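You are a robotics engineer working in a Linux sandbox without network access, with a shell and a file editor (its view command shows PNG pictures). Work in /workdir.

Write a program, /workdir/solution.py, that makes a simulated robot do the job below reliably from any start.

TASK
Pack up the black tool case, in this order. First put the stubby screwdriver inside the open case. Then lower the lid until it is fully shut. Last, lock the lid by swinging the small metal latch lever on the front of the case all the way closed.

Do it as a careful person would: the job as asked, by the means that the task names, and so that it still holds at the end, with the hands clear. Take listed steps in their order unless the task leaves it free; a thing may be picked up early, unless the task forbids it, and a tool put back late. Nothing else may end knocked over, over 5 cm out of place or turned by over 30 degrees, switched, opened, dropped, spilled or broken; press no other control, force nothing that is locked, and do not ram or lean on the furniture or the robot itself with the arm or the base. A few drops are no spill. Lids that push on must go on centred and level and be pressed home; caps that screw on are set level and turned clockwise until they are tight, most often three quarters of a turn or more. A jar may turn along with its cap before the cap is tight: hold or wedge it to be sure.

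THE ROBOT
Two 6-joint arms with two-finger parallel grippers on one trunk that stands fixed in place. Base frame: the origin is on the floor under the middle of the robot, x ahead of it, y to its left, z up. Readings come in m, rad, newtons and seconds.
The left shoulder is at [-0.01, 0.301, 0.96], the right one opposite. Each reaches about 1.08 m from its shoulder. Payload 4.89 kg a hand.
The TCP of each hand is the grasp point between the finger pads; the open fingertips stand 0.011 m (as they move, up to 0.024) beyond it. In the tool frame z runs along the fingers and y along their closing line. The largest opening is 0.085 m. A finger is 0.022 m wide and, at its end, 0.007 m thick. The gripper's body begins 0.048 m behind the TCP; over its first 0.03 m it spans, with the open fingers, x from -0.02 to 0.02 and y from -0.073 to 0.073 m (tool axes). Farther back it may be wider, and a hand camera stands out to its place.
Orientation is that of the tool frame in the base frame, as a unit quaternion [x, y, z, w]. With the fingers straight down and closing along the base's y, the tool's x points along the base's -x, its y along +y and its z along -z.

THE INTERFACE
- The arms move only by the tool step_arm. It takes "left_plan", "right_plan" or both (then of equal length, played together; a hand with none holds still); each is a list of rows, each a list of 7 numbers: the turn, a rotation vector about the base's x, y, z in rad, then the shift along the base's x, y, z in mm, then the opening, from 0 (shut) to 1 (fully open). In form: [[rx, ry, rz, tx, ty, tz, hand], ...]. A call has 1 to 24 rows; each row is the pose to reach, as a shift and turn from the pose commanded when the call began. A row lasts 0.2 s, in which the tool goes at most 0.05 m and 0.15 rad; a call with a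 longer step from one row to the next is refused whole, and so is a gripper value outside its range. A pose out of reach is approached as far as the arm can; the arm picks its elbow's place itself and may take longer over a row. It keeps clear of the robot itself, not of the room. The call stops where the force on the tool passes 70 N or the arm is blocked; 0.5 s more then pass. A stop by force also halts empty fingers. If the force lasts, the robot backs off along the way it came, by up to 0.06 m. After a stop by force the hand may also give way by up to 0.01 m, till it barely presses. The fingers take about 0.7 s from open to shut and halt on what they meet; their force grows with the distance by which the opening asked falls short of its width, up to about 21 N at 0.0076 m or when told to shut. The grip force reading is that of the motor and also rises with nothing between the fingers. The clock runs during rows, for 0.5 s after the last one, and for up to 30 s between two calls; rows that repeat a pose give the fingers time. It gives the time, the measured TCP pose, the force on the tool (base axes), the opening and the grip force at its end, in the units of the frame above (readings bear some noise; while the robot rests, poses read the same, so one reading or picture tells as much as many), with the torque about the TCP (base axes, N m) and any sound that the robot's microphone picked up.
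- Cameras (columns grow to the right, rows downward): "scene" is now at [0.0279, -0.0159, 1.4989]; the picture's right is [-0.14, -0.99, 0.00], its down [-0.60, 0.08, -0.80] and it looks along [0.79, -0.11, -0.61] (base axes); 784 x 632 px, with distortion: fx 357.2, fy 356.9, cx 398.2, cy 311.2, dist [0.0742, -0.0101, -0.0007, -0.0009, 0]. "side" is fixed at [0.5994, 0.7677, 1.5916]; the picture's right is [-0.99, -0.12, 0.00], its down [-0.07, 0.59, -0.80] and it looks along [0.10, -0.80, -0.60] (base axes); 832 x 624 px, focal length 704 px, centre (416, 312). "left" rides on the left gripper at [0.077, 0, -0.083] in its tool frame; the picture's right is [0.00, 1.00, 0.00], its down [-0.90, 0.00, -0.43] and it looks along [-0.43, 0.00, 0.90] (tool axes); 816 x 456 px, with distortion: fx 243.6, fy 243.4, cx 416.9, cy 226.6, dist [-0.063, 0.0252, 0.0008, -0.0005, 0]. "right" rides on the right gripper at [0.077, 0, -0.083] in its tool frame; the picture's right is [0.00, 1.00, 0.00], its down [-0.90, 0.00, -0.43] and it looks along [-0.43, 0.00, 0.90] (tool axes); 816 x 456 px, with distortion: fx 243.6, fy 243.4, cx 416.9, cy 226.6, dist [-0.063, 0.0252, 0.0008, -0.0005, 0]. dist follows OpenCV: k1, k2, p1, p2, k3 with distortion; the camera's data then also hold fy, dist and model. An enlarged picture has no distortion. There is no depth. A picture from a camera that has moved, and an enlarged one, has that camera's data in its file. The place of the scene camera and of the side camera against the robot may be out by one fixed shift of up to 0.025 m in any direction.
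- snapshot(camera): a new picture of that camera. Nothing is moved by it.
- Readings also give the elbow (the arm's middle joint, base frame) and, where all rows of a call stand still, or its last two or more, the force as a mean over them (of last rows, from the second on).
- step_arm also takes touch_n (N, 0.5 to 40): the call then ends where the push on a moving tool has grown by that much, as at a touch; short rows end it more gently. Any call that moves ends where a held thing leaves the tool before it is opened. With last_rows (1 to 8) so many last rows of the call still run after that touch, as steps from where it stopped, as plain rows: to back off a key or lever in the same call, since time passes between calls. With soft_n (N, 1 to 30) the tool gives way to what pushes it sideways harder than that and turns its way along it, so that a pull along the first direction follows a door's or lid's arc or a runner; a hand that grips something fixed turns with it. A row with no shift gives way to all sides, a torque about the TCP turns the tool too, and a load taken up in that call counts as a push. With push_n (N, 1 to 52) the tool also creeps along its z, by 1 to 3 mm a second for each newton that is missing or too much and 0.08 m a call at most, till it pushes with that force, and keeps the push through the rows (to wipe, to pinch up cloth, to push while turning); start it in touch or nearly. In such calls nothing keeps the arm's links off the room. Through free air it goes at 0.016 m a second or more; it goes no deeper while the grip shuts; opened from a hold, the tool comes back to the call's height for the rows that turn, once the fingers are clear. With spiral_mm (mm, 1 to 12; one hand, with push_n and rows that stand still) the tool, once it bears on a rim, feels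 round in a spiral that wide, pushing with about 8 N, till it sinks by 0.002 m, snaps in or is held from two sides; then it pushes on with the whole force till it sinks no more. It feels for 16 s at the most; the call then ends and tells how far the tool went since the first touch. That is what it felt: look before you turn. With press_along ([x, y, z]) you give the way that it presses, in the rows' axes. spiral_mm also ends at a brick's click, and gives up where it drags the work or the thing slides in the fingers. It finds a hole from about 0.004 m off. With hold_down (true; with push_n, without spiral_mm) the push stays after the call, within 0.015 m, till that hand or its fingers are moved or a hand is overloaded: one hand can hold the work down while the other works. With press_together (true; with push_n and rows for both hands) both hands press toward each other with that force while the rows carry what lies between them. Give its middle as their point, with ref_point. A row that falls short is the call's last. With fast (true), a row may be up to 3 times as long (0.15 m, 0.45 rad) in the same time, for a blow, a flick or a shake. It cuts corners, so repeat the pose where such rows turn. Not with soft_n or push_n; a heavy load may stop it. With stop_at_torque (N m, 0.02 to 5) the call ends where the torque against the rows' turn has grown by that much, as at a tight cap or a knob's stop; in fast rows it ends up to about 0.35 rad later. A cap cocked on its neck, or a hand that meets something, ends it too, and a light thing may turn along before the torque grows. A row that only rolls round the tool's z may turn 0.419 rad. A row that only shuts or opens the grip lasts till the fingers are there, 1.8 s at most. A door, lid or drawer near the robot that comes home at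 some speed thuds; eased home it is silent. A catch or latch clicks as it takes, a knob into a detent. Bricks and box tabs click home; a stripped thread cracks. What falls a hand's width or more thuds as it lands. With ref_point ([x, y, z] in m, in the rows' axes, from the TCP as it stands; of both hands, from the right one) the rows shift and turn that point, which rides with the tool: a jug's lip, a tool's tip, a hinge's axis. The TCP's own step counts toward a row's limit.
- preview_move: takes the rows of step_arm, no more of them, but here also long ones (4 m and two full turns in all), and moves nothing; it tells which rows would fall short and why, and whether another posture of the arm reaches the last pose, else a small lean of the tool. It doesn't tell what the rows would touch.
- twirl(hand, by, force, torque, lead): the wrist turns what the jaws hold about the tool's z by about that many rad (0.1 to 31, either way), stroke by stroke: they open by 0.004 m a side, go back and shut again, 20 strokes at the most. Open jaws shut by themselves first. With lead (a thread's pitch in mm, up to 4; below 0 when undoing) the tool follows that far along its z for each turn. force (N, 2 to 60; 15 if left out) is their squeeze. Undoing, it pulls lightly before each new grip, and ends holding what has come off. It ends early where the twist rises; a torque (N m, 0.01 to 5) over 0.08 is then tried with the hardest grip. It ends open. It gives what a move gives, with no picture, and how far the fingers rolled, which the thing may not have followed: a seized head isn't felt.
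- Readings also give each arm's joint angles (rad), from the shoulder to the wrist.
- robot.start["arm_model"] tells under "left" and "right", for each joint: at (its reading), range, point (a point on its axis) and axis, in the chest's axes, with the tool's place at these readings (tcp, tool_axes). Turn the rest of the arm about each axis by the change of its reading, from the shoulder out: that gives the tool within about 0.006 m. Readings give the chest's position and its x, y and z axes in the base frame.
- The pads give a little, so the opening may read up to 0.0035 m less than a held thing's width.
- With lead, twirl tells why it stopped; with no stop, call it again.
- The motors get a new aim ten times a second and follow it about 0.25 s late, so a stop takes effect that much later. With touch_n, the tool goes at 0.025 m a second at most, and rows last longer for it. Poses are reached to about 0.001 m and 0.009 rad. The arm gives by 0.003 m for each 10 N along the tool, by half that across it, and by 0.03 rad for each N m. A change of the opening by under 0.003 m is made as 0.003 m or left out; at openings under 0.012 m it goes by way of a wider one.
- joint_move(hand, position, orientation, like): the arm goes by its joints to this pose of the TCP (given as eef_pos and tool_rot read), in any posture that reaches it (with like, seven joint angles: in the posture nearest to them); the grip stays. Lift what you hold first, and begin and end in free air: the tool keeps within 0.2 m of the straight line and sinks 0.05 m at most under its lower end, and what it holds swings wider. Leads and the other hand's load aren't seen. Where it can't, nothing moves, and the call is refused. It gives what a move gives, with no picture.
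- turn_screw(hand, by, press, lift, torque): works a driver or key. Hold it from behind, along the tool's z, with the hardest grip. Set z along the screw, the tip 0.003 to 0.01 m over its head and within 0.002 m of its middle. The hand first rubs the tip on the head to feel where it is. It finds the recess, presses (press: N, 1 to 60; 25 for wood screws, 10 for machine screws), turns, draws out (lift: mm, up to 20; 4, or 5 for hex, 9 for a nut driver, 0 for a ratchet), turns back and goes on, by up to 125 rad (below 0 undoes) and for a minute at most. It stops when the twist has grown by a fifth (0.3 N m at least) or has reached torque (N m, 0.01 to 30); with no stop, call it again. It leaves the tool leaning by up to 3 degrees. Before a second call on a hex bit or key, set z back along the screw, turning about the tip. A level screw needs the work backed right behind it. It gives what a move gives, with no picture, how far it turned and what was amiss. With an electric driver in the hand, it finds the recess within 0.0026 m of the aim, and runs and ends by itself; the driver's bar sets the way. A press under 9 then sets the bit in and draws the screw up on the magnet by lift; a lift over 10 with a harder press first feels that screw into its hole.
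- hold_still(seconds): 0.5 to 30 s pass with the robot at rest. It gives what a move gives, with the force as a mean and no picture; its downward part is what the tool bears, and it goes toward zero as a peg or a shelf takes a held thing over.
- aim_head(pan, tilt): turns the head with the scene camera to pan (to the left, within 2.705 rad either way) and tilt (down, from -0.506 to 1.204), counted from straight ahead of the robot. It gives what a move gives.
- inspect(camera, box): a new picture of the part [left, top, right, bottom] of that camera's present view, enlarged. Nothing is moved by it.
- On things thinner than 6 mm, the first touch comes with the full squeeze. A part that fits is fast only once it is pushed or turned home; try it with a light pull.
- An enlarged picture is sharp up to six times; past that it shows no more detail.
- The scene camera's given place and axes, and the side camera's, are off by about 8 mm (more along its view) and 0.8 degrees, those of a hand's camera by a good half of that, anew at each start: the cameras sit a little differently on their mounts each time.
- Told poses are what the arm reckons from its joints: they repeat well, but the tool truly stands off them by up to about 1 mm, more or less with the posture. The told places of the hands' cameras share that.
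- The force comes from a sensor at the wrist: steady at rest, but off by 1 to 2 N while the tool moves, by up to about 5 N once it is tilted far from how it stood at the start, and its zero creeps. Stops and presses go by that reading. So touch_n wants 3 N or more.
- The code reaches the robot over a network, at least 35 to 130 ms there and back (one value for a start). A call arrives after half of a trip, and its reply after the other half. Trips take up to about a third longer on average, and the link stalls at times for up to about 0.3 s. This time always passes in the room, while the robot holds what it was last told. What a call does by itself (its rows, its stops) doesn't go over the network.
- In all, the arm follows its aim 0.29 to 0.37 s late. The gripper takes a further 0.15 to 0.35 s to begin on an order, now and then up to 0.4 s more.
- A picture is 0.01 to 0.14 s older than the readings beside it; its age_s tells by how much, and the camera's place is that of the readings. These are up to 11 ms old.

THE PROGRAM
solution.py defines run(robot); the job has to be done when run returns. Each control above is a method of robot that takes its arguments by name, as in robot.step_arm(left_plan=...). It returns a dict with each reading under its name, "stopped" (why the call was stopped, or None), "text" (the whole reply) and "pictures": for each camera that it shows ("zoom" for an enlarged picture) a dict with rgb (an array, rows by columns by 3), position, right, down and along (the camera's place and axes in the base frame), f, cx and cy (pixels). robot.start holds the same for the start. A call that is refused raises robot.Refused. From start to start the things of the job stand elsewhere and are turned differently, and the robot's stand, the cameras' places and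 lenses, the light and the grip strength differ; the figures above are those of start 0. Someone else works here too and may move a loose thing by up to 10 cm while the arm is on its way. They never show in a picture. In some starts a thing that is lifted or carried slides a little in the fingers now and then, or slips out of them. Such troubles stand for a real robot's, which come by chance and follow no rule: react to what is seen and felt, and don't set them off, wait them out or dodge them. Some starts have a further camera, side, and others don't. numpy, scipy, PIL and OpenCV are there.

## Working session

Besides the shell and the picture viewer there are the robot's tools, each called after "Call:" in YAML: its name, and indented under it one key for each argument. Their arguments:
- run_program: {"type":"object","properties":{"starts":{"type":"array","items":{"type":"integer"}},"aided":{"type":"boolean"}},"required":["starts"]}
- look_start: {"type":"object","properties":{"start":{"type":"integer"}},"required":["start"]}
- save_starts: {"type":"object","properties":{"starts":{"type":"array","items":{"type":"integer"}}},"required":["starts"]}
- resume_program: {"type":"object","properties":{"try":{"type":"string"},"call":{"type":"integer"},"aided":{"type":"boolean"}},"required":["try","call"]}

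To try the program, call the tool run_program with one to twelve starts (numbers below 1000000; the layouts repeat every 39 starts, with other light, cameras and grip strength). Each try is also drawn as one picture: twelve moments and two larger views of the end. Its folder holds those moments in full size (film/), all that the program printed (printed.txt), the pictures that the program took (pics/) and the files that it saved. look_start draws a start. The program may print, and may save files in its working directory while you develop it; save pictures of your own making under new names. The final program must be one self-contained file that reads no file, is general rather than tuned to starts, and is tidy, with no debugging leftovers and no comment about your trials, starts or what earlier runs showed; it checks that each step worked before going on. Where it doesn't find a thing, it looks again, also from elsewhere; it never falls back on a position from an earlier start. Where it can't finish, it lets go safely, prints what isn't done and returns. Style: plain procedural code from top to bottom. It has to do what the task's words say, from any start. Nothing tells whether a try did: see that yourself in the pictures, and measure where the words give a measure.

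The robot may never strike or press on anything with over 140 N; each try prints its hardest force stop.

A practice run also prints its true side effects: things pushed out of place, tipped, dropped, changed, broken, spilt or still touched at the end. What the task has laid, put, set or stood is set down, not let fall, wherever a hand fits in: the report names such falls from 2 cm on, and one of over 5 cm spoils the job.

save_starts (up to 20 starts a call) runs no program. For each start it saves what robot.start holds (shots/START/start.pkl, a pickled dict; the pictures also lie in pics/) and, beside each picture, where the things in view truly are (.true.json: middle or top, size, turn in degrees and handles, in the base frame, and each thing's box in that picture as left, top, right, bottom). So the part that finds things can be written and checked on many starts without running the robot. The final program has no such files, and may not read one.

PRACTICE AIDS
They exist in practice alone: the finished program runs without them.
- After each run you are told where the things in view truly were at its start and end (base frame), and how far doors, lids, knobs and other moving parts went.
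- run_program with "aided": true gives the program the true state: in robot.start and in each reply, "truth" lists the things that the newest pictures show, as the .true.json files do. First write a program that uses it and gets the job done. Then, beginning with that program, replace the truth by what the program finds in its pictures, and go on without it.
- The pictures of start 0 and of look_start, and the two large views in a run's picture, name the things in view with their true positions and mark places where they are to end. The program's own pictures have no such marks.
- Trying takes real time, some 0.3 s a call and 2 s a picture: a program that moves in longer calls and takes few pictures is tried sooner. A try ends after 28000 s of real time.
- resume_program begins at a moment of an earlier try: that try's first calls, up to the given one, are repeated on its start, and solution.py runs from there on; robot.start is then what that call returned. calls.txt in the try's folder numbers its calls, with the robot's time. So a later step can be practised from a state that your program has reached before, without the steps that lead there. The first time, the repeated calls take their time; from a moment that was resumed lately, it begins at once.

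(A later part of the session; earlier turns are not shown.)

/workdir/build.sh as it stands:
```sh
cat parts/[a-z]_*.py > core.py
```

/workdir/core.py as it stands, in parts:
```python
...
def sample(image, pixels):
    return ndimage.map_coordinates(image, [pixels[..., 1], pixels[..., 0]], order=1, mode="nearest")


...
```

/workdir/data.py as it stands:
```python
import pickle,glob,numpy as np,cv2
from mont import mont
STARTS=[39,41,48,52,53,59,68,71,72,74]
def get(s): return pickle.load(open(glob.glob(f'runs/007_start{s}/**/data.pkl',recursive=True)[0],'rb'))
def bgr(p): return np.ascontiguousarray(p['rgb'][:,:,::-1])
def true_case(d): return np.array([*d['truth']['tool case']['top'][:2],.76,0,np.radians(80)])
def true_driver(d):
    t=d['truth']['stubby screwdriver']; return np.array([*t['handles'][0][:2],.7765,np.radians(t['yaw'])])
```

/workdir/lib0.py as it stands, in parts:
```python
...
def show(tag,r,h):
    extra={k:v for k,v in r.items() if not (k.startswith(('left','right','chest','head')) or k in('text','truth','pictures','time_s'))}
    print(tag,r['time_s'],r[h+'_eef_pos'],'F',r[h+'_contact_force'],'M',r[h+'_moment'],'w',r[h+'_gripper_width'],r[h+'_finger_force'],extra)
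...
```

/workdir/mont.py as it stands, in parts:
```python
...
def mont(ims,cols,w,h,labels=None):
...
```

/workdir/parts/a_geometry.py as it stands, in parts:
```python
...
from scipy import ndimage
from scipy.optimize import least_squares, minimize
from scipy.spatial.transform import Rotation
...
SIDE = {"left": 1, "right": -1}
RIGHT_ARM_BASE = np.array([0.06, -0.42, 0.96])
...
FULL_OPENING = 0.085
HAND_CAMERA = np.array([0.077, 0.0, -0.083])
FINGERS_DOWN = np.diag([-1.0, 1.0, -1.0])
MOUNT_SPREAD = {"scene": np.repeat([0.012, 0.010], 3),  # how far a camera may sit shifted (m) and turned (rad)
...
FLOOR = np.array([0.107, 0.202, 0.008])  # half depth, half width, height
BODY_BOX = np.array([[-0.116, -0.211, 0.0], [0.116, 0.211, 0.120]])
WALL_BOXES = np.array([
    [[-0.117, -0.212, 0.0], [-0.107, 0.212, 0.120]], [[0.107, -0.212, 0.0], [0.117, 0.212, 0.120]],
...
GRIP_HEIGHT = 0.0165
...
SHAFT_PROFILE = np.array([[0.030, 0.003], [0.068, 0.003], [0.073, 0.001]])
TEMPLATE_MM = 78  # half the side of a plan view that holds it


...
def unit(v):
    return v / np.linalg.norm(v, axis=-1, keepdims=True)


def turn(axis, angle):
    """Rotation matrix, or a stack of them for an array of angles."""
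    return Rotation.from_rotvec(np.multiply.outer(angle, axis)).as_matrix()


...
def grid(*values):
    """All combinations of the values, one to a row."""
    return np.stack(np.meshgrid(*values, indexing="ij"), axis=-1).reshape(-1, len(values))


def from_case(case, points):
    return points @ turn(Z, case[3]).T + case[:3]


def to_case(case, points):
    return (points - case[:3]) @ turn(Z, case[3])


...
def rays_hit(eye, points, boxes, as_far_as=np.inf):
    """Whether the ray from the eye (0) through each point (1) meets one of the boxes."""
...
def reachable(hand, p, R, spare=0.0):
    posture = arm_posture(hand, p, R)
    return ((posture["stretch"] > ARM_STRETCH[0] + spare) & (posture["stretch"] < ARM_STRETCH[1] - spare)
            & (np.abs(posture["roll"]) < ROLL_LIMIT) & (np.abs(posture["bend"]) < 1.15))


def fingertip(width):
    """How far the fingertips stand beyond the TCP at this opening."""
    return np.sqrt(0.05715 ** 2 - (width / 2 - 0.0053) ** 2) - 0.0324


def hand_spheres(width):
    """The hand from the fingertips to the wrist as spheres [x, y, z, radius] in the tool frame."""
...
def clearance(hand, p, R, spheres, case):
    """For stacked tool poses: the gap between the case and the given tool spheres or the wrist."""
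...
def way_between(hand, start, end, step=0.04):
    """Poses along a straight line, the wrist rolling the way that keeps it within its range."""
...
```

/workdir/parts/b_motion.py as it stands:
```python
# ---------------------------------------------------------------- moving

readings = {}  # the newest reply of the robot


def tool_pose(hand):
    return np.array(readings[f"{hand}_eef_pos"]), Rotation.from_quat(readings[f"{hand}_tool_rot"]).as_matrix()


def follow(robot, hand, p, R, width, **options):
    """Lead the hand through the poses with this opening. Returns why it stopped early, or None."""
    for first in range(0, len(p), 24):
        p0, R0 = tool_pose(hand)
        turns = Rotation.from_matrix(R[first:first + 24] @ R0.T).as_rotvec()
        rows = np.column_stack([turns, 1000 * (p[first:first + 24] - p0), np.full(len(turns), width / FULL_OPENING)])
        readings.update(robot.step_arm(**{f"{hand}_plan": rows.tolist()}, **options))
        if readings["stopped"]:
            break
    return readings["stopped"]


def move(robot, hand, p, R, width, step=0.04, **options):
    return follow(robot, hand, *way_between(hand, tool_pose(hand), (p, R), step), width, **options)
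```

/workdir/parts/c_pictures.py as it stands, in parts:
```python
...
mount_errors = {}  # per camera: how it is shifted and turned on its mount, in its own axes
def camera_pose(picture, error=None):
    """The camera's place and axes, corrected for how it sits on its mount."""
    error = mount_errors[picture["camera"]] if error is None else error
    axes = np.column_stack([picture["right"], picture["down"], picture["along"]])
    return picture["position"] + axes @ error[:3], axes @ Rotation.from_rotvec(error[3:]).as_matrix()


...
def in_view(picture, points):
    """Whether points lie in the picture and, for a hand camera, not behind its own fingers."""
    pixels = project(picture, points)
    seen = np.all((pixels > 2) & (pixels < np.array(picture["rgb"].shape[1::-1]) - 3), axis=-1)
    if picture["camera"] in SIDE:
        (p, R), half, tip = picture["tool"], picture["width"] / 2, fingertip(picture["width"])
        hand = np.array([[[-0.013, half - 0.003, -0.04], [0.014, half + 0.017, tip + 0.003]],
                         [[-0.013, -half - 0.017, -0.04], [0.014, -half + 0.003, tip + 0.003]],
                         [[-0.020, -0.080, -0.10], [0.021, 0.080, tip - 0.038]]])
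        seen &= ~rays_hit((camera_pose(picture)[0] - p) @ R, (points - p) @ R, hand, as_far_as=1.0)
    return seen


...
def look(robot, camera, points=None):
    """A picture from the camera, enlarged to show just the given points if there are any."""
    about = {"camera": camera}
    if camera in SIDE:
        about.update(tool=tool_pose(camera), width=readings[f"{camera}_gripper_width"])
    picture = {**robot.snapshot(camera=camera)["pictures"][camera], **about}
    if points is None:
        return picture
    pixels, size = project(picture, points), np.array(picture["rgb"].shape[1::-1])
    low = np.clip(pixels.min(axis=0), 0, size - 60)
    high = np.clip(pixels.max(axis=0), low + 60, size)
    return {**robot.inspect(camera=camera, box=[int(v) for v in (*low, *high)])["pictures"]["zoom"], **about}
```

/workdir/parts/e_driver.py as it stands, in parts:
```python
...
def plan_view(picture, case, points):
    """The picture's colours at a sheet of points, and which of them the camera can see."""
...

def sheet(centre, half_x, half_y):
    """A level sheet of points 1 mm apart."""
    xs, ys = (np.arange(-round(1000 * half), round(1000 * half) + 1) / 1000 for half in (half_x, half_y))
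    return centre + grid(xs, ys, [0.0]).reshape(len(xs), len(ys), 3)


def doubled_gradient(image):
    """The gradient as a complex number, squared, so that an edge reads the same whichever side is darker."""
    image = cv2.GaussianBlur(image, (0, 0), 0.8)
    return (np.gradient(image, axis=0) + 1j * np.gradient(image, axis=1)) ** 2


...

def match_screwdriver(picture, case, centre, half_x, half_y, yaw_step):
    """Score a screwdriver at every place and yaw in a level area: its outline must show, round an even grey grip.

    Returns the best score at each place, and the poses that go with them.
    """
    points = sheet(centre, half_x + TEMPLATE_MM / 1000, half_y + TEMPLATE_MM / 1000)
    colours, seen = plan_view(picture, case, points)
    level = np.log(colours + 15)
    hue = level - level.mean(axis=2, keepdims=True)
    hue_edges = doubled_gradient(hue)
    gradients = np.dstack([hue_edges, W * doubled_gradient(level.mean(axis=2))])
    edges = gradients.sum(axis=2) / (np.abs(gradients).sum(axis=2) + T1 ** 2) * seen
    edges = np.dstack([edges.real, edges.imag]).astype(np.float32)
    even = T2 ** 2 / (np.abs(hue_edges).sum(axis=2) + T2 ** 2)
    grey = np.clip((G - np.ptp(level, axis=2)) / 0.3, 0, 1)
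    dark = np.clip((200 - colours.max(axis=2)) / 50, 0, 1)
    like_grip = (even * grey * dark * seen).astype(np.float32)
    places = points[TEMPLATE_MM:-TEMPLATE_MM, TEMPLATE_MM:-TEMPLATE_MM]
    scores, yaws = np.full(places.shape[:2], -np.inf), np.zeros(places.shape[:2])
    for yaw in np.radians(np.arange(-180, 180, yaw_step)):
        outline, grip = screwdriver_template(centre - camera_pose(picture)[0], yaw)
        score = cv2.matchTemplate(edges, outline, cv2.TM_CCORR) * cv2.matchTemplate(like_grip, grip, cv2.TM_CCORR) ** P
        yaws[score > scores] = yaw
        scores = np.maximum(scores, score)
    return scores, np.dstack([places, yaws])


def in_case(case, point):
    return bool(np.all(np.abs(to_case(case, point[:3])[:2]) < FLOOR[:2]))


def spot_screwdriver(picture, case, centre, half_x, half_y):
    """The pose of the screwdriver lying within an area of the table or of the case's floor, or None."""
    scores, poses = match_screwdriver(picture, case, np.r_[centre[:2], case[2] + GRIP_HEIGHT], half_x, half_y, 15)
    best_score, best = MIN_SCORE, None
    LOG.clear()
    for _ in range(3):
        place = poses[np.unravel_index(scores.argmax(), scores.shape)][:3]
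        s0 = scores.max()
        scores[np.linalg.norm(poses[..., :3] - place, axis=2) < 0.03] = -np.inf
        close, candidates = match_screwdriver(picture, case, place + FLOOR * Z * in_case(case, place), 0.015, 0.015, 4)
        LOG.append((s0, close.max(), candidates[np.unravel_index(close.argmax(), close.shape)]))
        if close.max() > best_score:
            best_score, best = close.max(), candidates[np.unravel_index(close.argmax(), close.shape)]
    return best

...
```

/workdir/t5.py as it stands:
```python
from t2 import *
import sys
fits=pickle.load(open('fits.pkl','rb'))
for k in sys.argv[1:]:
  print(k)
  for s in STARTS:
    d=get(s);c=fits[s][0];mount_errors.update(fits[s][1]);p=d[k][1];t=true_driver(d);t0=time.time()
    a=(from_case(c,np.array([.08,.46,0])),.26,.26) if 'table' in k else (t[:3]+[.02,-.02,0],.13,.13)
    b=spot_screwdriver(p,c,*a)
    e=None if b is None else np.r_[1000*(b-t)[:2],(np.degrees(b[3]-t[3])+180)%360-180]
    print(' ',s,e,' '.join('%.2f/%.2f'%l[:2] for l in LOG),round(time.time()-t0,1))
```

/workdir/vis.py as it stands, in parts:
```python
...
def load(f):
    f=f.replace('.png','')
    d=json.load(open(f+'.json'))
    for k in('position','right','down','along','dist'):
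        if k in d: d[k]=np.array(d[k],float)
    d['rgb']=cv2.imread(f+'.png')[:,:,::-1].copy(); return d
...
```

```bash
cd /workdir && python3 - <<'EOF'
import re
a=open('parts/a_geometry.py').read()
a=a.replace("from scipy.optimize import least_squares, minimize","from scipy.optimize import least_squares")
a=a.replace('''TEMPLATE_MM = 78  # half the side of a plan view that holds it
''','''DRIVER_SPHERES = np.array([[-0.006, 0.020], [0.016, 0.017], [0.040, 0.005], [0.055, 0.005], [0.070, 0.005]])
TEMPLATE_MM = 78  # half the side of a plan view that holds it
GRASP_OPENING, RELEASE_OPENING = 0.058, 0.050
''')
a=a.replace('''FINGERS_DOWN = np''','''PARKING = {"left": np.array([0.45, 0.62, 1.25]), "right": np.array([0.45, -0.62, 1.25])}
FINGERS_DOWN = np''')
a=a.replace('''def fingertip(width):''','''def leaned_into_reach(hand, p, R):
    """The pose with the tool leaning toward the shoulder just enough for the arm to get there."""
    axis = unit(np.cross(p - RIGHT_ARM_BASE * [1, -SIDE[hand], 1], Z))
    leaned = turn(axis, np.radians(np.arange(0, 46, 3))) @ R
    return p, leaned[np.argmax(reachable(hand, p, leaned, spare=0.004))]


def fingertip(width):''')
open('parts/a_geometry.py','w').write(a)

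open('parts/b_motion.py','w').write('''# ---------------------------------------------------------------- moving

readings = {}  # the newest reply of the robot
openings = {}  # per hand: the opening last asked for


def tool_pose(hand):
    return np.array(readings[f"{hand}_eef_pos"]), Rotation.from_quat(readings[f"{hand}_tool_rot"]).as_matrix()


def gap(hand):
    return readings[f"{hand}_gripper_width"]


def follow(robot, hand, p, R, **options):
    """Lead the hand through the poses. Returns whether it got through without being stopped."""
    for first in range(0, len(p), 24):
        p0, R0 = tool_pose(hand)
        turns = Rotation.from_matrix(R[first:first + 24] @ R0.T).as_rotvec()
        shifts = 1000 * (p[first:first + 24] - p0)
        rows = np.column_stack([turns, shifts, np.full(len(turns), openings[hand] / FULL_OPENING)])
        readings.update(robot.step_arm(**{f"{hand}_plan": rows.tolist()}, **options))
        if readings["stopped"]:
            return False
    return True


def move(robot, hand, p, R, step=0.04, **options):
    return follow(robot, hand, *way_between(hand, tool_pose(hand), (p, R), step), **options)


def set_opening(robot, hand, width):
    openings[hand] = width
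    readings.update(robot.step_arm(**{f"{hand}_plan": [[0, 0, 0, 0, 0, 0, width / FULL_OPENING]] * 3}))


def free_way(hand, start, end, spheres, case, lowest=0.0):
    """The shortest way that keeps clear of the case, rising and drawing back as far as that takes."""
    best_cost, best = np.inf, None
    for ahead, height in grid([1.0, -0.03, -0.15, -0.30], [lowest, 0.28, 0.45]):
        vias = [leaned_into_reach(hand, np.array([min(p[0], case[0] + ahead), p[1], max(p[2], case[2] + height)]), R)
                for p, R in (start, end)]
        legs = [way_between(hand, a, b) for a, b in zip([start, *vias], [*vias, end])]
        p, R = (np.concatenate(part) for part in zip(*legs))
        shortfall = np.maximum(0.03 - clearance(hand, p, R, spheres, case), 0)
        cost = len(p) + np.sum((shortfall / 0.01) ** 4) + 200 * np.sum(~reachable(hand, p, R))
        if cost < best_cost:
            best_cost, best = cost, (p, R)
    return best


def park(robot, hand, case):
    if np.linalg.norm(tool_pose(hand)[0] - PARKING[hand]) > 0.02:
        end = PARKING[hand], FINGERS_DOWN
        follow(robot, hand, *free_way(hand, tool_pose(hand), end, hand_spheres(FULL_OPENING), case, lowest=0.2))


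def travel(robot, hand, p, R, width, case):
    """Take the empty hand to a pose through free air, with the other one out of its way."""
    park(robot, "left" if hand == "right" else "right", case)
    openings[hand] = width
    return follow(robot, hand, *free_way(hand, tool_pose(hand), (p, R), hand_spheres(width), case))


''')

c=open('parts/c_pictures.py').read()
c=c.replace('''        hand = np.array([[[-0.013, half - 0.003, -0.04], [0.014, half + 0.017, tip + 0.003]],
                         [[-0.013, -half - 0.017, -0.04], [0.014, -half + 0.003, tip + 0.003]],
                         [[-0.020, -0.080, -0.10], [0.021, 0.080, tip - 0.038]]])
        seen &= ~rays_hit((camera_pose(picture)[0] - p) @ R, (points - p) @ R, hand, as_far_as=1.0)
''','''        finger = np.array([[[-0.013, half - 0.003, -0.04], [0.013, half + 0.010, tip + 0.003]],
                           [[-0.020, half - 0.012, -0.10], [0.020, half + 0.030, tip - 0.034]]])
        for mirror in ([1, 1, 1], [1, -1, 1]):
            seen &= ~rays_hit(HAND_CAMERA, (points - p) @ R * mirror, finger, as_far_as=1.0)
''').replace('width=readings[f"{camera}_gripper_width"])','width=gap(camera))')
open('parts/c_pictures.py','w').write(c)

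e=open('parts/e_driver.py').read()
e=e.replace("half_x, half_y, yaw_step):","half_x, half_y, yaws):").replace("scores, yaws = np.full","scores, best_yaws = np.full").replace("for yaw in np.radians(np.arange(-180, 180, yaw_step)):","for yaw in yaws:").replace("        yaws[score > scores]","        best_yaws[score > scores]").replace("np.dstack([places, yaws])","np.dstack([places, best_yaws])")
e=e[:e.index("def spot_screwdriver")]+'''def spot_screwdriver(picture, case, centre, half):
    """The pose of the screwdriver lying within a square of the table or of the case's floor, or None."""
    centre = np.r_[centre[:2], case[2] + GRIP_HEIGHT]
    scores, poses = match_screwdriver(picture, case, centre, half, np.radians(np.arange(0, 360, 12)))
    nearby = np.radians(grid([0, 180], np.arange(-15, 16, 3)).sum(axis=1))
    best_score, best = MIN_SCORE, None
    LOG.clear()
    for _ in range(4):
        rough = poses[np.unravel_index(scores.argmax(), scores.shape)]
        s0 = scores.max()
        scores[np.linalg.norm(poses[..., :3] - rough[:3], axis=2) < 0.02] = -np.inf
        place = rough[:3] + FLOOR * Z * in_case(case, rough)
        close, candidates = match_screwdriver(picture, case, place, 0.015, rough[3] + nearby)
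        LOG.append((s0, close.max(), candidates[np.unravel_index(close.argmax(), close.shape)]))
        if close.max() > best_score:
            best_score, best = close.max(), candidates[np.unravel_index(close.argmax(), close.shape)]
    return best


LOG = []
T1, T2, MIN_SCORE, W, G, P = 0.03, 0.03, 0.32, 0.3, 1.0, 1


'''
e=e.replace("centre, half_x, half_y, yaws","centre, half, yaws").replace("sheet(centre, half_x + TEMPLATE_MM / 1000, half_y + TEMPLATE_MM / 1000)","centre + sheet(half + TEMPLATE_MM / 1000)")
e=e[:e.index("def sheet")]+'''def sheet(half):
    """A level square of points 1 mm apart."""
    steps = np.arange(-round(1000 * half), round(1000 * half) + 1) / 1000
    return grid(steps, steps, [0.0]).reshape(len(steps), len(steps), 3)


'''+e[e.index("def doubled_gradient"):]
open('parts/e_driver.py','w').write(e)
t=open('t5.py').read().replace(",.26,.26)",",.26)").replace(",.13,.13)",",.13)");open('t5.py','w').write(t)
EOF
sh build.sh; python3 t5.py left_table; cat > t7.py <<'EOF'
from t2 import *
fits=pickle.load(open('fits.pkl','rb'))
ims=[]
for s in STARTS:
    d=get(s);c=fits[s][0];mount_errors.update(fits[s][1])
    for k in ('left_case1','right_case1'):
        p=d[k][1]
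        pts=sheet(.21)+[0,0,.012]
        col,seen=plan_view(p,c,from_case(c,pts))
        fl=np.all(np.abs(pts[...,:2])<FLOOR[:2]-.005,axis=2)&seen
        level=np.log(col+15);hue=level-level.mean(2,keepdims=True)
        dh=np.linalg.norm(cv2.GaussianBlur(hue,(0,0),1.5)-np.median(hue[fl],axis=0),axis=2)
        ims+=[(col[:,:,::-1]*fl[...,None]*1.8).clip(0,255).astype(np.uint8)[100:320],(dh*fl*800).clip(0,255).astype(np.uint8)[100:320]]
cv2.imwrite('v/a.png',mont(ims,8,230,120))
EOF
python3 t7.py
```

```text
left_table
  39 [ 1.  -0.1  4. ] 0.37/0.52 0.18/0.50 0.17/0.23 0.17/0.18 2.9
  41 [1.1 0.5 4. ] 0.43/0.49 0.24/0.27 0.24/0.24 0.23/0.23 3.4
  48 None 0.20/0.17 0.18/0.18 0.16/0.16 0.15/0.15 3.3
  52 [ 0.3  0.  -1. ] 0.50/0.53 0.18/0.14 0.18/0.18 0.18/0.19 3.2
  53 [-0.4  0.3  1. ] 0.30/0.51 0.21/0.21 0.21/0.25 0.17/0.21 2.9
  59 None 0.20/0.17 0.18/0.19 0.17/0.21 0.15/0.18 2.9
  68 [ 2.3  1.9 -6. ] 0.35/0.48 0.18/0.22 0.17/0.19 0.16/0.18 2.4
  71 [-0.1 -0.6 -4. ] 0.50/0.47 0.19/0.17 0.19/0.15 0.17/0.15 2.4
  72 [ 0.1 -1.4 -2. ] 0.42/0.55 0.20/0.56 0.20/0.16 0.20/0.21 3.0
  74 [2.5 1.9 2. ] 0.37/0.46 0.20/0.17 0.17/0.45 0.13/0.17 2.8
```

View /workdir/v/a.png

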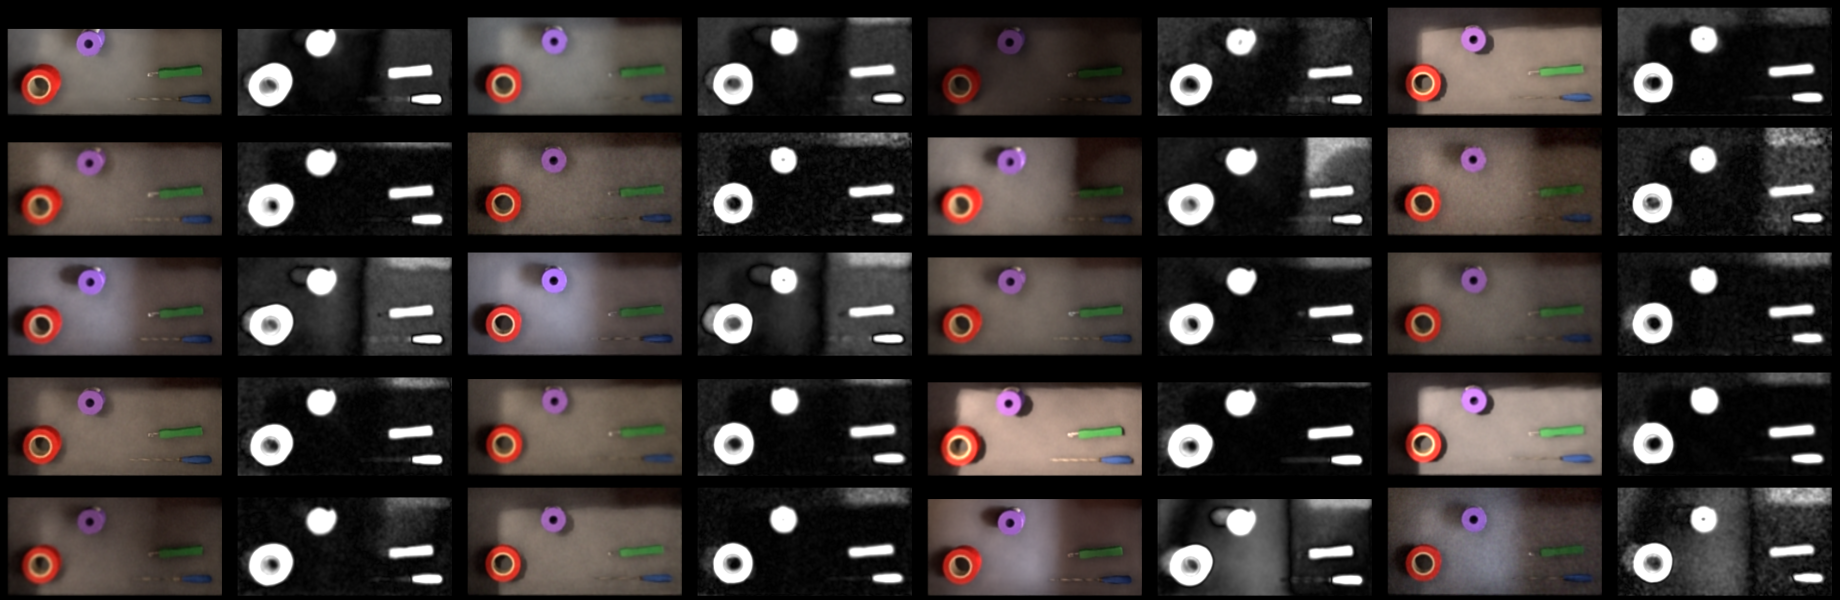

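```bash
cd /workdir && cat > parts/f_plan.py <<'EOF'
# ---------------------------------------------------------------- planning the grasp and the place in the case

def floor_room(pictures, case):
    """A map of the case's floor in mm steps: how far it is to the nearest thing, wall or unseen part."""
    points = sheet(FLOOR[1] + 0.01) + (FLOOR[2] + 0.005) * Z
    floor = np.all(np.abs(points[..., :2]) < FLOOR[:2] - 0.004, axis=2)
    known, taken = np.zeros((2, *floor.shape), bool)
    for picture in pictures:
        colours, seen = plan_view(picture, case, from_case(case, points))
        if np.any(seen & floor):
            hue = cv2.GaussianBlur(hue_of(colours), (0, 0), 1.5)
            known |= seen & floor
            taken |= seen & floor & (np.linalg.norm(hue - np.median(hue[seen & floor], axis=0), axis=2) > 0.33)
    return ndimage.distance_transform_edt(known & ~ndimage.binary_fill_holes(taken)) / 1000


def grasp_axes(yaw, flip, pitch, lean):
    """Tool axes round a lying grip: half a turn or not, a pitch about the closing line, a lean about the grip."""
    return turn(Z, yaw + flip) @ turn(X, lean) @ turn(Y, pitch) @ FINGERS_DOWN


def grasp_depth(R, width):
    """Where along the tool the middle of a lying grip is when the fingertips just clear the ground."""
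    down = np.abs(R[..., 2, :])
    return np.max([fingertip(w) - (GRIP_HEIGHT - 0.003 - 0.011 * down[..., 0] - (w / 2 + 0.007) * down[..., 1]) / down[..., 2]
                   for w in (width, 2 * GRIP_HEIGHT)], axis=0)


def loaded_spheres(hold):
    """The spheres of the hand and of the screwdriver that it holds. A hold is [flip, pitch, depth]."""
    axis = X @ grasp_axes(0.0, hold[0], hold[1], 0.0)
    driver = np.column_stack([hold[2] * Z + np.outer(DRIVER_SPHERES[:, 0], axis), DRIVER_SPHERES[:, 1]])
    return np.vstack([hand_spheres(RELEASE_OPENING), driver])


def plan_laying(hand, hold, case, room):
    """The cost and the tool pose of the best way to lay the held screwdriver on a free part of the case's floor."""
    options = grid(np.arange(-0.06, 0.061, 0.015), np.arange(-0.16, 0.161, 0.02),
                   np.radians(np.arange(0, 360, 15)), np.radians([-20, -10, 0, 10, 20]))
    R = grasp_axes(options[:, 2], hold[0], hold[1], options[:, 3])
    drop = np.maximum(grasp_depth(R, RELEASE_OPENING) - hold[2] - 0.002, 0)
    p = from_case(case, np.column_stack([options[:, :2], FLOOR[2] + GRIP_HEIGHT + drop])) - hold[2] * R[:, :, 2]
    near = reachable(hand, p, R, spare=0.003) & reachable(hand, p + HOVER * Z, R)
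    p, R, drop, spheres = p[near], R[near], drop[near], loaded_spheres(hold)
    if not len(p):
        return np.inf, None
    centres = to_case(case, p[:, None] + np.einsum("nij,kj->nki", R, spheres[:, :3]))
    aside = sample(room, 1000 * centres[..., 1::-1] + len(room) // 2)
    free = (np.maximum(aside, centres[..., 2] - CONTENTS_TOP) - spheres[:, 3]).min(axis=1)
    p, R, drop, free = (values[np.argsort(-free)[:1500]] for values in (p, R, drop, free))
    clear = np.min([clearance(hand, p + rise * Z, R, spheres, case) for rise in (0.0, 0.15)], axis=0)
    cost = tightness(clear) + 0.5 * tightness(free + 0.008) + drop / 0.004
    best = np.argmin(cost)
    return cost[best], (p[best], R[best])


def tightness(gaps):
    """The cost of passing things at these distances."""
    return np.where(gaps > 0.002, (np.maximum(0.03 - gaps, 0) / 0.01) ** 2, np.inf)


def plan_grasp(hand, driver, case, room):
    """The hold, the tool pose and the later laying pose of the best grasp of the screwdriver, or None."""
    options = grid([0, np.pi], np.radians(np.arange(-40, 41, 10)), np.radians(np.arange(-20, 21, 4)))
    R = grasp_axes(driver[3], *options.T)
    depth = grasp_depth(R, GRASP_OPENING)
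    p = driver[:3] - depth[:, None] * R[:, :, 2]
    cost = (options[:, 1] / 0.5) ** 2 + (options[:, 2] / 0.15) ** 2
    for back in (0.0, STAND_OFF / 2, STAND_OFF):
        cost += tightness(clearance(hand, p - back * R[:, :, 2], R, hand_spheres(GRASP_OPENING), case)) / 2
        cost[~reachable(hand, p - back * R[:, :, 2], R, spare=0.003)] = np.inf
    best_cost, best = np.inf, None
    for i in np.argsort(cost)[:12]:
        if cost[i] < best_cost - 0.5:
            hold = np.r_[options[i, :2], depth[i]]
            laying_cost, laying = plan_laying(hand, hold, case, room)
            if cost[i] + laying_cost < best_cost:
                best_cost, best = cost[i] + laying_cost, (hold, (p[i], R[i]), laying)
    return best


EOF
python3 - <<'EOF'
e=open('/workdir/parts/e_driver.py').read()
e=e.replace('''def doubled_gradient''','''def hue_of(colours):
    """Colours without their brightness, so that shadows and gloss hardly show."""
    level = np.log(colours + 15)
    return level - level.mean(axis=2, keepdims=True)


def doubled_gradient''',1).replace('''    level = np.log(colours + 15)
    hue = level - level.mean(axis=2, keepdims=True)
''','''    hue = hue_of(colours)
''').replace("doubled_gradient(level.mean(axis=2))","doubled_gradient(np.log(colours.mean(axis=2) + 15))").replace("np.ptp(level, axis=2)","np.ptp(hue, axis=2)")
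open('/workdir/parts/e_driver.py','w').write(e)
a=open('/workdir/parts/a_geometry.py').read()
a=a.replace('''GRASP_OPENING, RELEASE_OPENING = 0.058, 0.050
''','''GRASP_OPENING, RELEASE_OPENING = 0.058, 0.050
STAND_OFF = 0.08  # from here the hand takes its last look and goes straight in
HOVER = 0.04  # from this height it feels its way down
''').replace('''BODY_BOX = np.array([[-0.116, -0.211, 0.0], [0.116, 0.211, 0.120]])
''','''CONTENTS_TOP = 0.04
''')
open('/workdir/parts/a_geometry.py','w').write(a)
EOF
sh build.sh; cat > t8.py <<'EOF'
from t2 import *
import json,sys
fits=pickle.load(open('fits.pkl','rb'))
def room_of(s):
    d=get(s);c=fits[s][0];mount_errors.update(fits[s][1])
    return floor_room([d[k][1] for k in ('left_case1','right_case1')],c)
def layout(s):
    th={}
    for f in glob.glob(f'shots/{s}/pics/*.true.json'):
        for t in json.load(open(f))['things']: th[t['name']]=t
    if 'stubby screwdriver' not in th: return None
    return true_case({'truth':th}),true_driver({'truth':th})
if __name__=='__main__':
  cv2.imwrite('v/a.png',mont([(room_of(s)*5000+60*(room_of(s)>0)).clip(0,255).astype(np.uint8)[100:320] for s in STARTS],5,300,160))
  room=room_of(39)
  for s in range(39):
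    L=layout(s)
    if L is None: print(s,'no truth');continue
    c,d=L;t0=time.time()
    r=plan_grasp('left',d,c,room)
    if r is None: print(s,'NONE',c[:2],d);continue
    hold,(p,R),(q,S)=r
    ls=loaded_spheres(hold)
    a,b=(p-HOVER*R[:,2],R),(q+HOVER*Z,S)
    t1=time.time()
    P,RR=free_way('left',a,b,ls,c,lowest=.2)
    print(s,'case',(c[:2]*100),'rel',(d-c[:4])[:2]*100,'flip/pitch',np.degrees(hold[:2]),'lean %3.0f depth %.0f clr %.0f'%(np.degrees(np.arcsin(R[2,1])),hold[2]*1000,1000*clearance('left',p[None],R[None],hand_spheres(GRASP_OPENING),c)[0]),
      '| lay',to_case(c,q)[:2]*100,'head %4.0f lean %3.0f clr %.0f cost %.1f'%(np.degrees(np.arctan2(S[1,0],S[0,0])),np.degrees(np.arcsin(S[2,1])),1000*clearance('left',q[None],S[None],ls,c)[0],plan_laying('left',hold,c,room)[0]),
      '| way',len(P),'%.0f'%(1000*clearance('left',P,RR,ls,c).min()),(~reachable('left',P,RR)).sum(),'%.2f %.2f'%(P[:,2].max()-.76,P[:,0].min()-c[0]),'t %.1f %.1f'%(t1-t0,time.time()-t1))
EOF
python3 t8.py
```

```text
0 case [ 97. -15.] rel [ 0.7 36.3] flip/pitch [180.  30.] lean   4 depth 16 clr 49 | lay [-3.2  8.9] head  -34 lean  20 clr 9 cost 7.2 | way 51 17 0 0.28 -0.03 t 0.7 0.3
1 case [ 77. -15.] rel [-2.  37.6] flip/pitch [0. 0.] lean   0 depth 10 clr 105 | lay [0. 2.] head -135 lean   0 clr 30 cost 0.0 | way 28 23 0 0.20 -0.03 t 0.1 0.2
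2 case [ 77. -15.] rel [15.8 30.2] flip/pitch [0. 0.] lean  -4 depth 12 clr 36 | lay [0. 2.] head -135 lean   0 clr 30 cost 0.0 | way 18 23 0 0.20 -0.03 t 0.1 0.2
3 case [ 87. -15.] rel [-2.  37.6] flip/pitch [180.  10.] lean   0 depth 12 clr 84 | lay [-1.6  4.1] head  -45 lean   0 clr 26 cost 0.7 | way 17 33 0 0.20 -0.02 t 1.0 0.1
4 case [ 92. -15.] rel [-14.   35.1] flip/pitch [180.  10.] lean   0 depth 12 clr 69 | lay [-3.1 10.3] head  -28 lean  10 clr 17 cost 3.7 | way 54 26 0 0.20 -0.15 t 0.9 0.3
5 case [ 92. -15.] rel [-2.  37.6] flip/pitch [180.  10.] lean   0 depth 12 clr 84 | lay [-3.1 10.3] head  -28 lean  10 clr 17 cost 3.7 | way 17 26 0 0.20 -0.03 t 1.1 0.2
6 case [92. -5.] rel [-2.  37.6] flip/pitch [180.  10.] lean   0 depth 12 clr 84 | lay [-1.6  4.1] head  -45 lean   0 clr 26 cost 0.7 | way 17 33 0 0.20 -0.02 t 1.2 0.2
7 case [ 82. -15.] rel [-2.  37.6] flip/pitch [0. 0.] lean   0 depth 10 clr 105 | lay [1.4 2.1] head -135 lean -10 clr 32 cost 0.5 | way 28 38 0 0.20 -0.03 t 0.2 0.2
8 case [ 97. -15.] rel [-11.7  46.1] flip/pitch [ 0. 10.] lean   0 depth 12 clr 169 | lay [-1.9 12.1] head   48 lean  20 clr 7 cost 9.6 | way 41 12 0 0.20 -0.12 t 0.5 0.2
9 case [ 92. -15.] rel [ 5.6 26.3] flip/pitch [ 0. 10.] lean -20 depth 20 clr 21 | lay [-0.5  6.6] head   18 lean  20 clr 21 cost 2.4 | way 37 26 0 0.20 -0.03 t 0.3 0.2
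10 case [ 77. -10.] rel [14.5 35. ] flip/pitch [0. 0.] lean   0 depth 10 clr 69 | lay [0. 2.] head -135 lean   0 clr 30 cost 0.0 | way 19 23 0 0.20 -0.03 t 0.2 0.2
11 case [ 82. -15.] rel [13.3 31.7] flip/pitch [180.   0.] lean   8 depth 13 clr 59 | lay [-0.2  3.9] head  120 lean  10 clr 30 cost 0.1 | way 19 37 0 0.20 -0.03 t 0.1 0.1
12 case [82.  0.] rel [ 6.  29.8] flip/pitch [  0. -10.] lean   4 depth 14 clr 29 | lay [1.3 1.8] head -135 lean   0 clr 31 cost 0.0 | way 38 38 0 0.20 -0.03 t 0.2 0.3
13 case [ 82. -15.] rel [ 7.1 56.3] flip/pitch [0. 0.] lean   0 depth 10 clr 279 | lay [1.4 2.1] head -135 lean -10 clr 32 cost 0.5 | way 27 38 0 0.20 -0.03 t 0.1 0.2
14 case [87. -5.] rel [-12.5  52.1] flip/pitch [0. 0.] lean   0 depth 10 clr 227 | lay [1.4 2.1] head -135 lean -10 clr 32 cost 0.5 | way 21 34 0 0.20 -0.12 t 0.1 0.1
15 case [ 87. -10.] rel [-1.7 27.8] flip/pitch [  0. -20.] lean  -8 depth 17 clr 16 | lay [1.1 2.5] head  101 lean  10 clr 29 cost 0.0 | way 17 35 0 0.20 -0.03 t 0.1 0.2
16 case [92. -5.] rel [-2.  37.6] flip/pitch [180.  10.] lean   0 depth 12 clr 84 | lay [-1.6  4.1] head  -45 lean   0 clr 26 cost 0.7 | way 17 33 0 0.20 -0.02 t 1.0 0.1
17 case [ 92. -20.] rel [-2.  37.6] flip/pitch [  0. -10.] lean   0 depth 12 clr 125 | lay [-4.7  6.4] head -177 lean -20 clr 8 cost 7.6 | way 21 29 0 0.20 -0.05 t 0.5 0.1
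18 case [ 92. -15.] rel [ 8.  40.1] flip/pitch [  0. -30.] lean   0 depth 14 clr 102 | lay [1.  2.5] head  114 lean  10 clr 23 cost 1.2 | way 22 27 0 0.20 -0.03 t 1.0 0.2
19 case [ 77. -10.] rel [ 3.1 25.6] flip/pitch [180. -20.] lean   0 depth 13 clr 18 | lay [-0.1  2.4] head  105 lean   0 clr 29 cost 0.1 | way 15 31 0 0.20 -0.03 t 0.1 0.1
20 case [87. -5.] rel [11.3 27.4] flip/pitch [180. -10.] lean -16 depth 18 clr 12 | lay [-0.1  2.3] head  105 lean   0 clr 32 cost 0.2 | way 21 34 0 0.20 -0.03 t 0.1 0.2
21 case [92. -5.] rel [ 7.7 42.2] flip/pitch [180. -20.] lean   0 depth 13 clr 83 | lay [-0.1  2.4] head  105 lean   0 clr 29 cost 0.1 | way 30 35 0 0.20 -0.03 t 0.2 0.2
22 case [82. -5.] rel [-6.6 46.6] flip/pitch [0. 0.] lean   0 depth 10 clr 181 | lay [0. 2.] head -135 lean   0 clr 30 cost 0.0 | way 20 23 0 0.20 -0.07 t 0.2 0.2
23 case [ 97. -15.] rel [-2.  37.6] flip/pitch [ 0. 10.] lean   4 depth 14 clr 85 | lay [-2.  12.2] head   48 lean  20 clr 6 cost 9.4 | way 14 12 0 0.20 -0.02 t 0.5 0.1
24 case [ 87. -20.] rel [-2.7 36.6] flip/pitch [180.  10.] lean   0 depth 12 clr 88 | lay [-3.  10.3] head  -43 lean  10 clr 23 cost 2.0 | way 35 30 0 0.20 -0.03 t 1.0 0.2
25 case [ 82. -10.] rel [-2.  37.6] flip/pitch [0. 0.] lean   0 depth 10 clr 105 | lay [0. 2.] head -135 lean   0 clr 30 cost 0.0 | way 28 23 0 0.20 -0.03 t 0.2 0.3
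26 case [ 82. -15.] rel [-2.  37.6] flip/pitch [0. 0.] lean   0 depth 10 clr 105 | lay [1.4 2.1] head -135 lean -10 clr 32 cost 0.5 | way 28 38 0 0.20 -0.03 t 0.1 0.3
27 case [92. -5.] rel [-2.  37.6] flip/pitch [180.  10.] lean   0 depth 12 clr 84 | lay [-1.6  4.1] head  -45 lean   0 clr 26 cost 0.7 | way 17 33 0 0.20 -0.02 t 0.8 0.1
28 case [87. -5.] rel [-2.  37.6] flip/pitch [0. 0.] lean   0 depth 10 clr 105 | lay [1.4 2.1] head -135 lean -10 clr 32 cost 0.5 | way 28 38 0 0.20 -0.03 t 0.1 0.1
29 case [92.  0.] rel [-2.  37.6] flip/pitch [ 0. 10.] lean   0 depth 12 clr 85 | lay [-0.1  2.2] head  -60 lean   0 clr 35 cost 0.4 | way 38 37 0 0.20 -0.02 t 0.2 0.2
30 case [ 82. -15.] rel [-10.2  28.8] flip/pitch [180. -10.] lean   0 depth 12 clr 38 | lay [-0.1  2.2] head  105 lean   0 clr 33 cost 0.2 | way 16 31 0 0.20 -0.10 t 0.1 0.1
31 case [87.  0.] rel [-2.  37.6] flip/pitch [0. 0.] lean   0 depth 10 clr 105 | lay [0. 2.] head -135 lean   0 clr 30 cost 0.0 | way 28 23 0 0.20 -0.03 t 0.1 0.2
32 case [ 92. -15.] rel [10.7 35.2] flip/pitch [  0. -20.] lean  20 depth 22 clr 126 | lay [0.8 4.8] head   83 lean  20 clr 21 cost 1.0 | way 18 23 0 0.20 -0.03 t 0.5 0.1
33 case [ 82. -15.] rel [-7.4 26.9] flip/pitch [180. -30.] lean  -8 depth 18 clr 11 | lay [1.  2.8] head  120 lean   0 clr 30 cost 0.4 | way 14 31 0 0.20 -0.10 t 0.3 0.1
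34 case [ 77. -10.] rel [ 7.7 30.9] flip/pitch [0. 0.] lean   0 depth 10 clr 30 | lay [0. 2.] head -135 lean   0 clr 30 cost 0.0 | way 38 23 0 0.20 -0.03 t 0.1 0.2
35 case [ 82. -10.] rel [19.7 48.1] flip/pitch [ 0. 10.] lean   0 depth 12 clr 203 | lay [-0.1  2.2] head  -75 lean   0 clr 33 cost 0.2 | way 23 35 0 0.20 -0.03 t 0.1 0.2
36 case [82. -5.] rel [-2.  37.6] flip/pitch [0. 0.] lean   0 depth 10 clr 105 | lay [0. 2.] head -135 lean   0 clr 30 cost 0.0 | way 28 23 0 0.20 -0.03 t 0.1 0.2
37 case [ 82. -10.] rel [-15.6  51. ] flip/pitch [0. 0.] lean   0 depth 10 clr 230 | lay [0. 2.] head -135 lean   0 clr 30 cost 0.0 | way 21 23 0 0.20 -0.16 t 0.1 0.1
38 case [ 87. -15.] rel [-2.  37.6] flip/pitch [180.  10.] lean   0 depth 12 clr 84 | lay [-1.6  4.1] head  -45 lean   0 clr 26 cost 0.7 | way 17 33 0 0.20 -0.02 t 0.9 0.1
```

View /workdir/v/a.png

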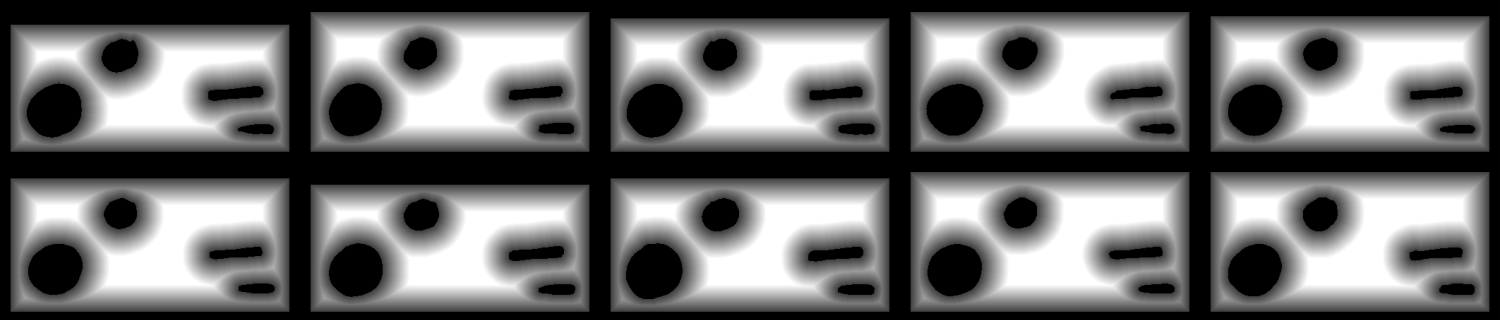

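```bash
cd /workdir && python3 - <<'EOF'
f=open('parts/f_plan.py').read()
f=f.replace("np.radians([-20, -10, 0, 10, 20]))","np.radians(np.arange(-30, 31, 10)))")
f=f.replace('''    options = grid([0, np.pi], np.radians(np.arange(-40, 41, 10)), np.radians(np.arange(-20, 21, 4)))
    R = grasp_axes(driver[3], *options.T)
''','''    skew, flip, pitch, lean = np.radians(grid(np.arange(-20, 21, 10), [0, 180], np.arange(-50, 51, 10), np.arange(-20, 21, 4))).T
    R = grasp_axes(driver[3] + skew, flip, pitch, lean)
''').replace("cost = (options[:, 1] / 0.5) ** 2 + (options[:, 2] / 0.15) ** 2","cost = (skew / 0.25) ** 2 + (pitch / 0.7) ** 2 + ((depth - depth.min()) / 0.005) ** 3").replace("np.r_[options[i, :2], depth[i]]","np.array([flip[i], pitch[i], depth[i]])").replace("np.argsort(cost)[:12]","np.argsort(cost)[:25]")
open('parts/f_plan.py','w').write(f)
EOF
sh build.sh; python3 t8.py | awk '$1==0||$1==4||$1==8||$1==9||$1==15||$1==17||$1==18||$1==19||$1==20||$1==23||$1==32||$1==33'
```

```text
0 case [ 97. -15.] rel [ 0.7 36.3] flip/pitch [180.  30.] lean   0 depth 14 clr 47 | lay [-3.2  8.8] head  -34 lean  20 clr 10 cost 7.4 | way 51 18 0 0.28 -0.03 t 1.9 0.4
4 case [ 92. -15.] rel [-14.   35.1] flip/pitch [180.   0.] lean   8 depth 13 clr 80 | lay [-0.3  4.6] head   30 lean  30 clr 27 cost 2.4 | way 16 41 0 0.20 -0.14 t 2.8 0.2
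8 case [ 97. -15.] rel [-11.7  46.1] flip/pitch [0. 0.] lean   4 depth 12 clr 149 | lay [-1.9  8.4] head   45 lean  30 clr 7 cost 9.0 | way 41 11 0 0.20 -0.11 t 1.8 0.3
9 case [ 92. -15.] rel [ 5.6 26.3] flip/pitch [180.   0.] lean  16 depth 16 clr 17 | lay [-0.4  2.7] head   30 lean  30 clr 26 cost 1.6 | way 14 30 0 0.20 -0.03 t 0.3 0.2
15 case [ 87. -10.] rel [-1.7 27.8] flip/pitch [180.  30.] lean   0 depth 14 clr 19 | lay [2.6 2.6] head  -60 lean   0 clr 27 cost 0.4 | way 15 34 0 0.20 -0.04 t 0.2 0.2
17 case [ 92. -20.] rel [-2.  37.6] flip/pitch [0. 0.] lean   8 depth 13 clr 105 | lay [-0.5  6.5] head   45 lean  30 clr 22 cost 4.7 | way 15 25 0 0.20 -0.03 t 2.3 0.1
18 case [ 92. -15.] rel [ 8.  40.1] flip/pitch [  0. -30.] lean   0 depth 14 clr 102 | lay [1.  2.5] head  114 lean  10 clr 23 cost 1.2 | way 22 27 0 0.20 -0.03 t 2.9 0.2
19 case [ 77. -10.] rel [ 3.1 25.6] flip/pitch [180. -20.] lean   0 depth 13 clr 18 | lay [-0.1  2.4] head  105 lean   0 clr 29 cost 0.1 | way 15 31 0 0.20 -0.03 t 0.3 0.3
20 case [87. -5.] rel [11.3 27.4] flip/pitch [180.   0.] lean -16 depth 16 clr 15 | lay [-0.4  2.4] head   45 lean  20 clr 32 cost 0.1 | way 31 33 0 0.20 -0.03 t 0.2 0.3
23 case [ 97. -15.] rel [-2.  37.6] flip/pitch [0. 0.] lean   4 depth 12 clr 105 | lay [-1.9  8.4] head   45 lean  30 clr 7 cost 9.0 | way 15 11 0 0.20 -0.02 t 1.6 0.1
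32 case [ 92. -15.] rel [10.7 35.2] flip/pitch [180.   0.] lean -20 depth 18 clr 49 | lay [-0.5  2.8] head   30 lean  30 clr 25 cost 1.2 | way 40 30 0 0.20 -0.03 t 0.7 0.2
33 case [ 82. -15.] rel [-7.4 26.9] flip/pitch [180. -30.] lean   0 depth 14 clr 14 | lay [-0.2  2.7] head  105 lean   0 clr 25 cost 0.5 | way 15 30 0 0.20 -0.10 t 0.3 0.2
```

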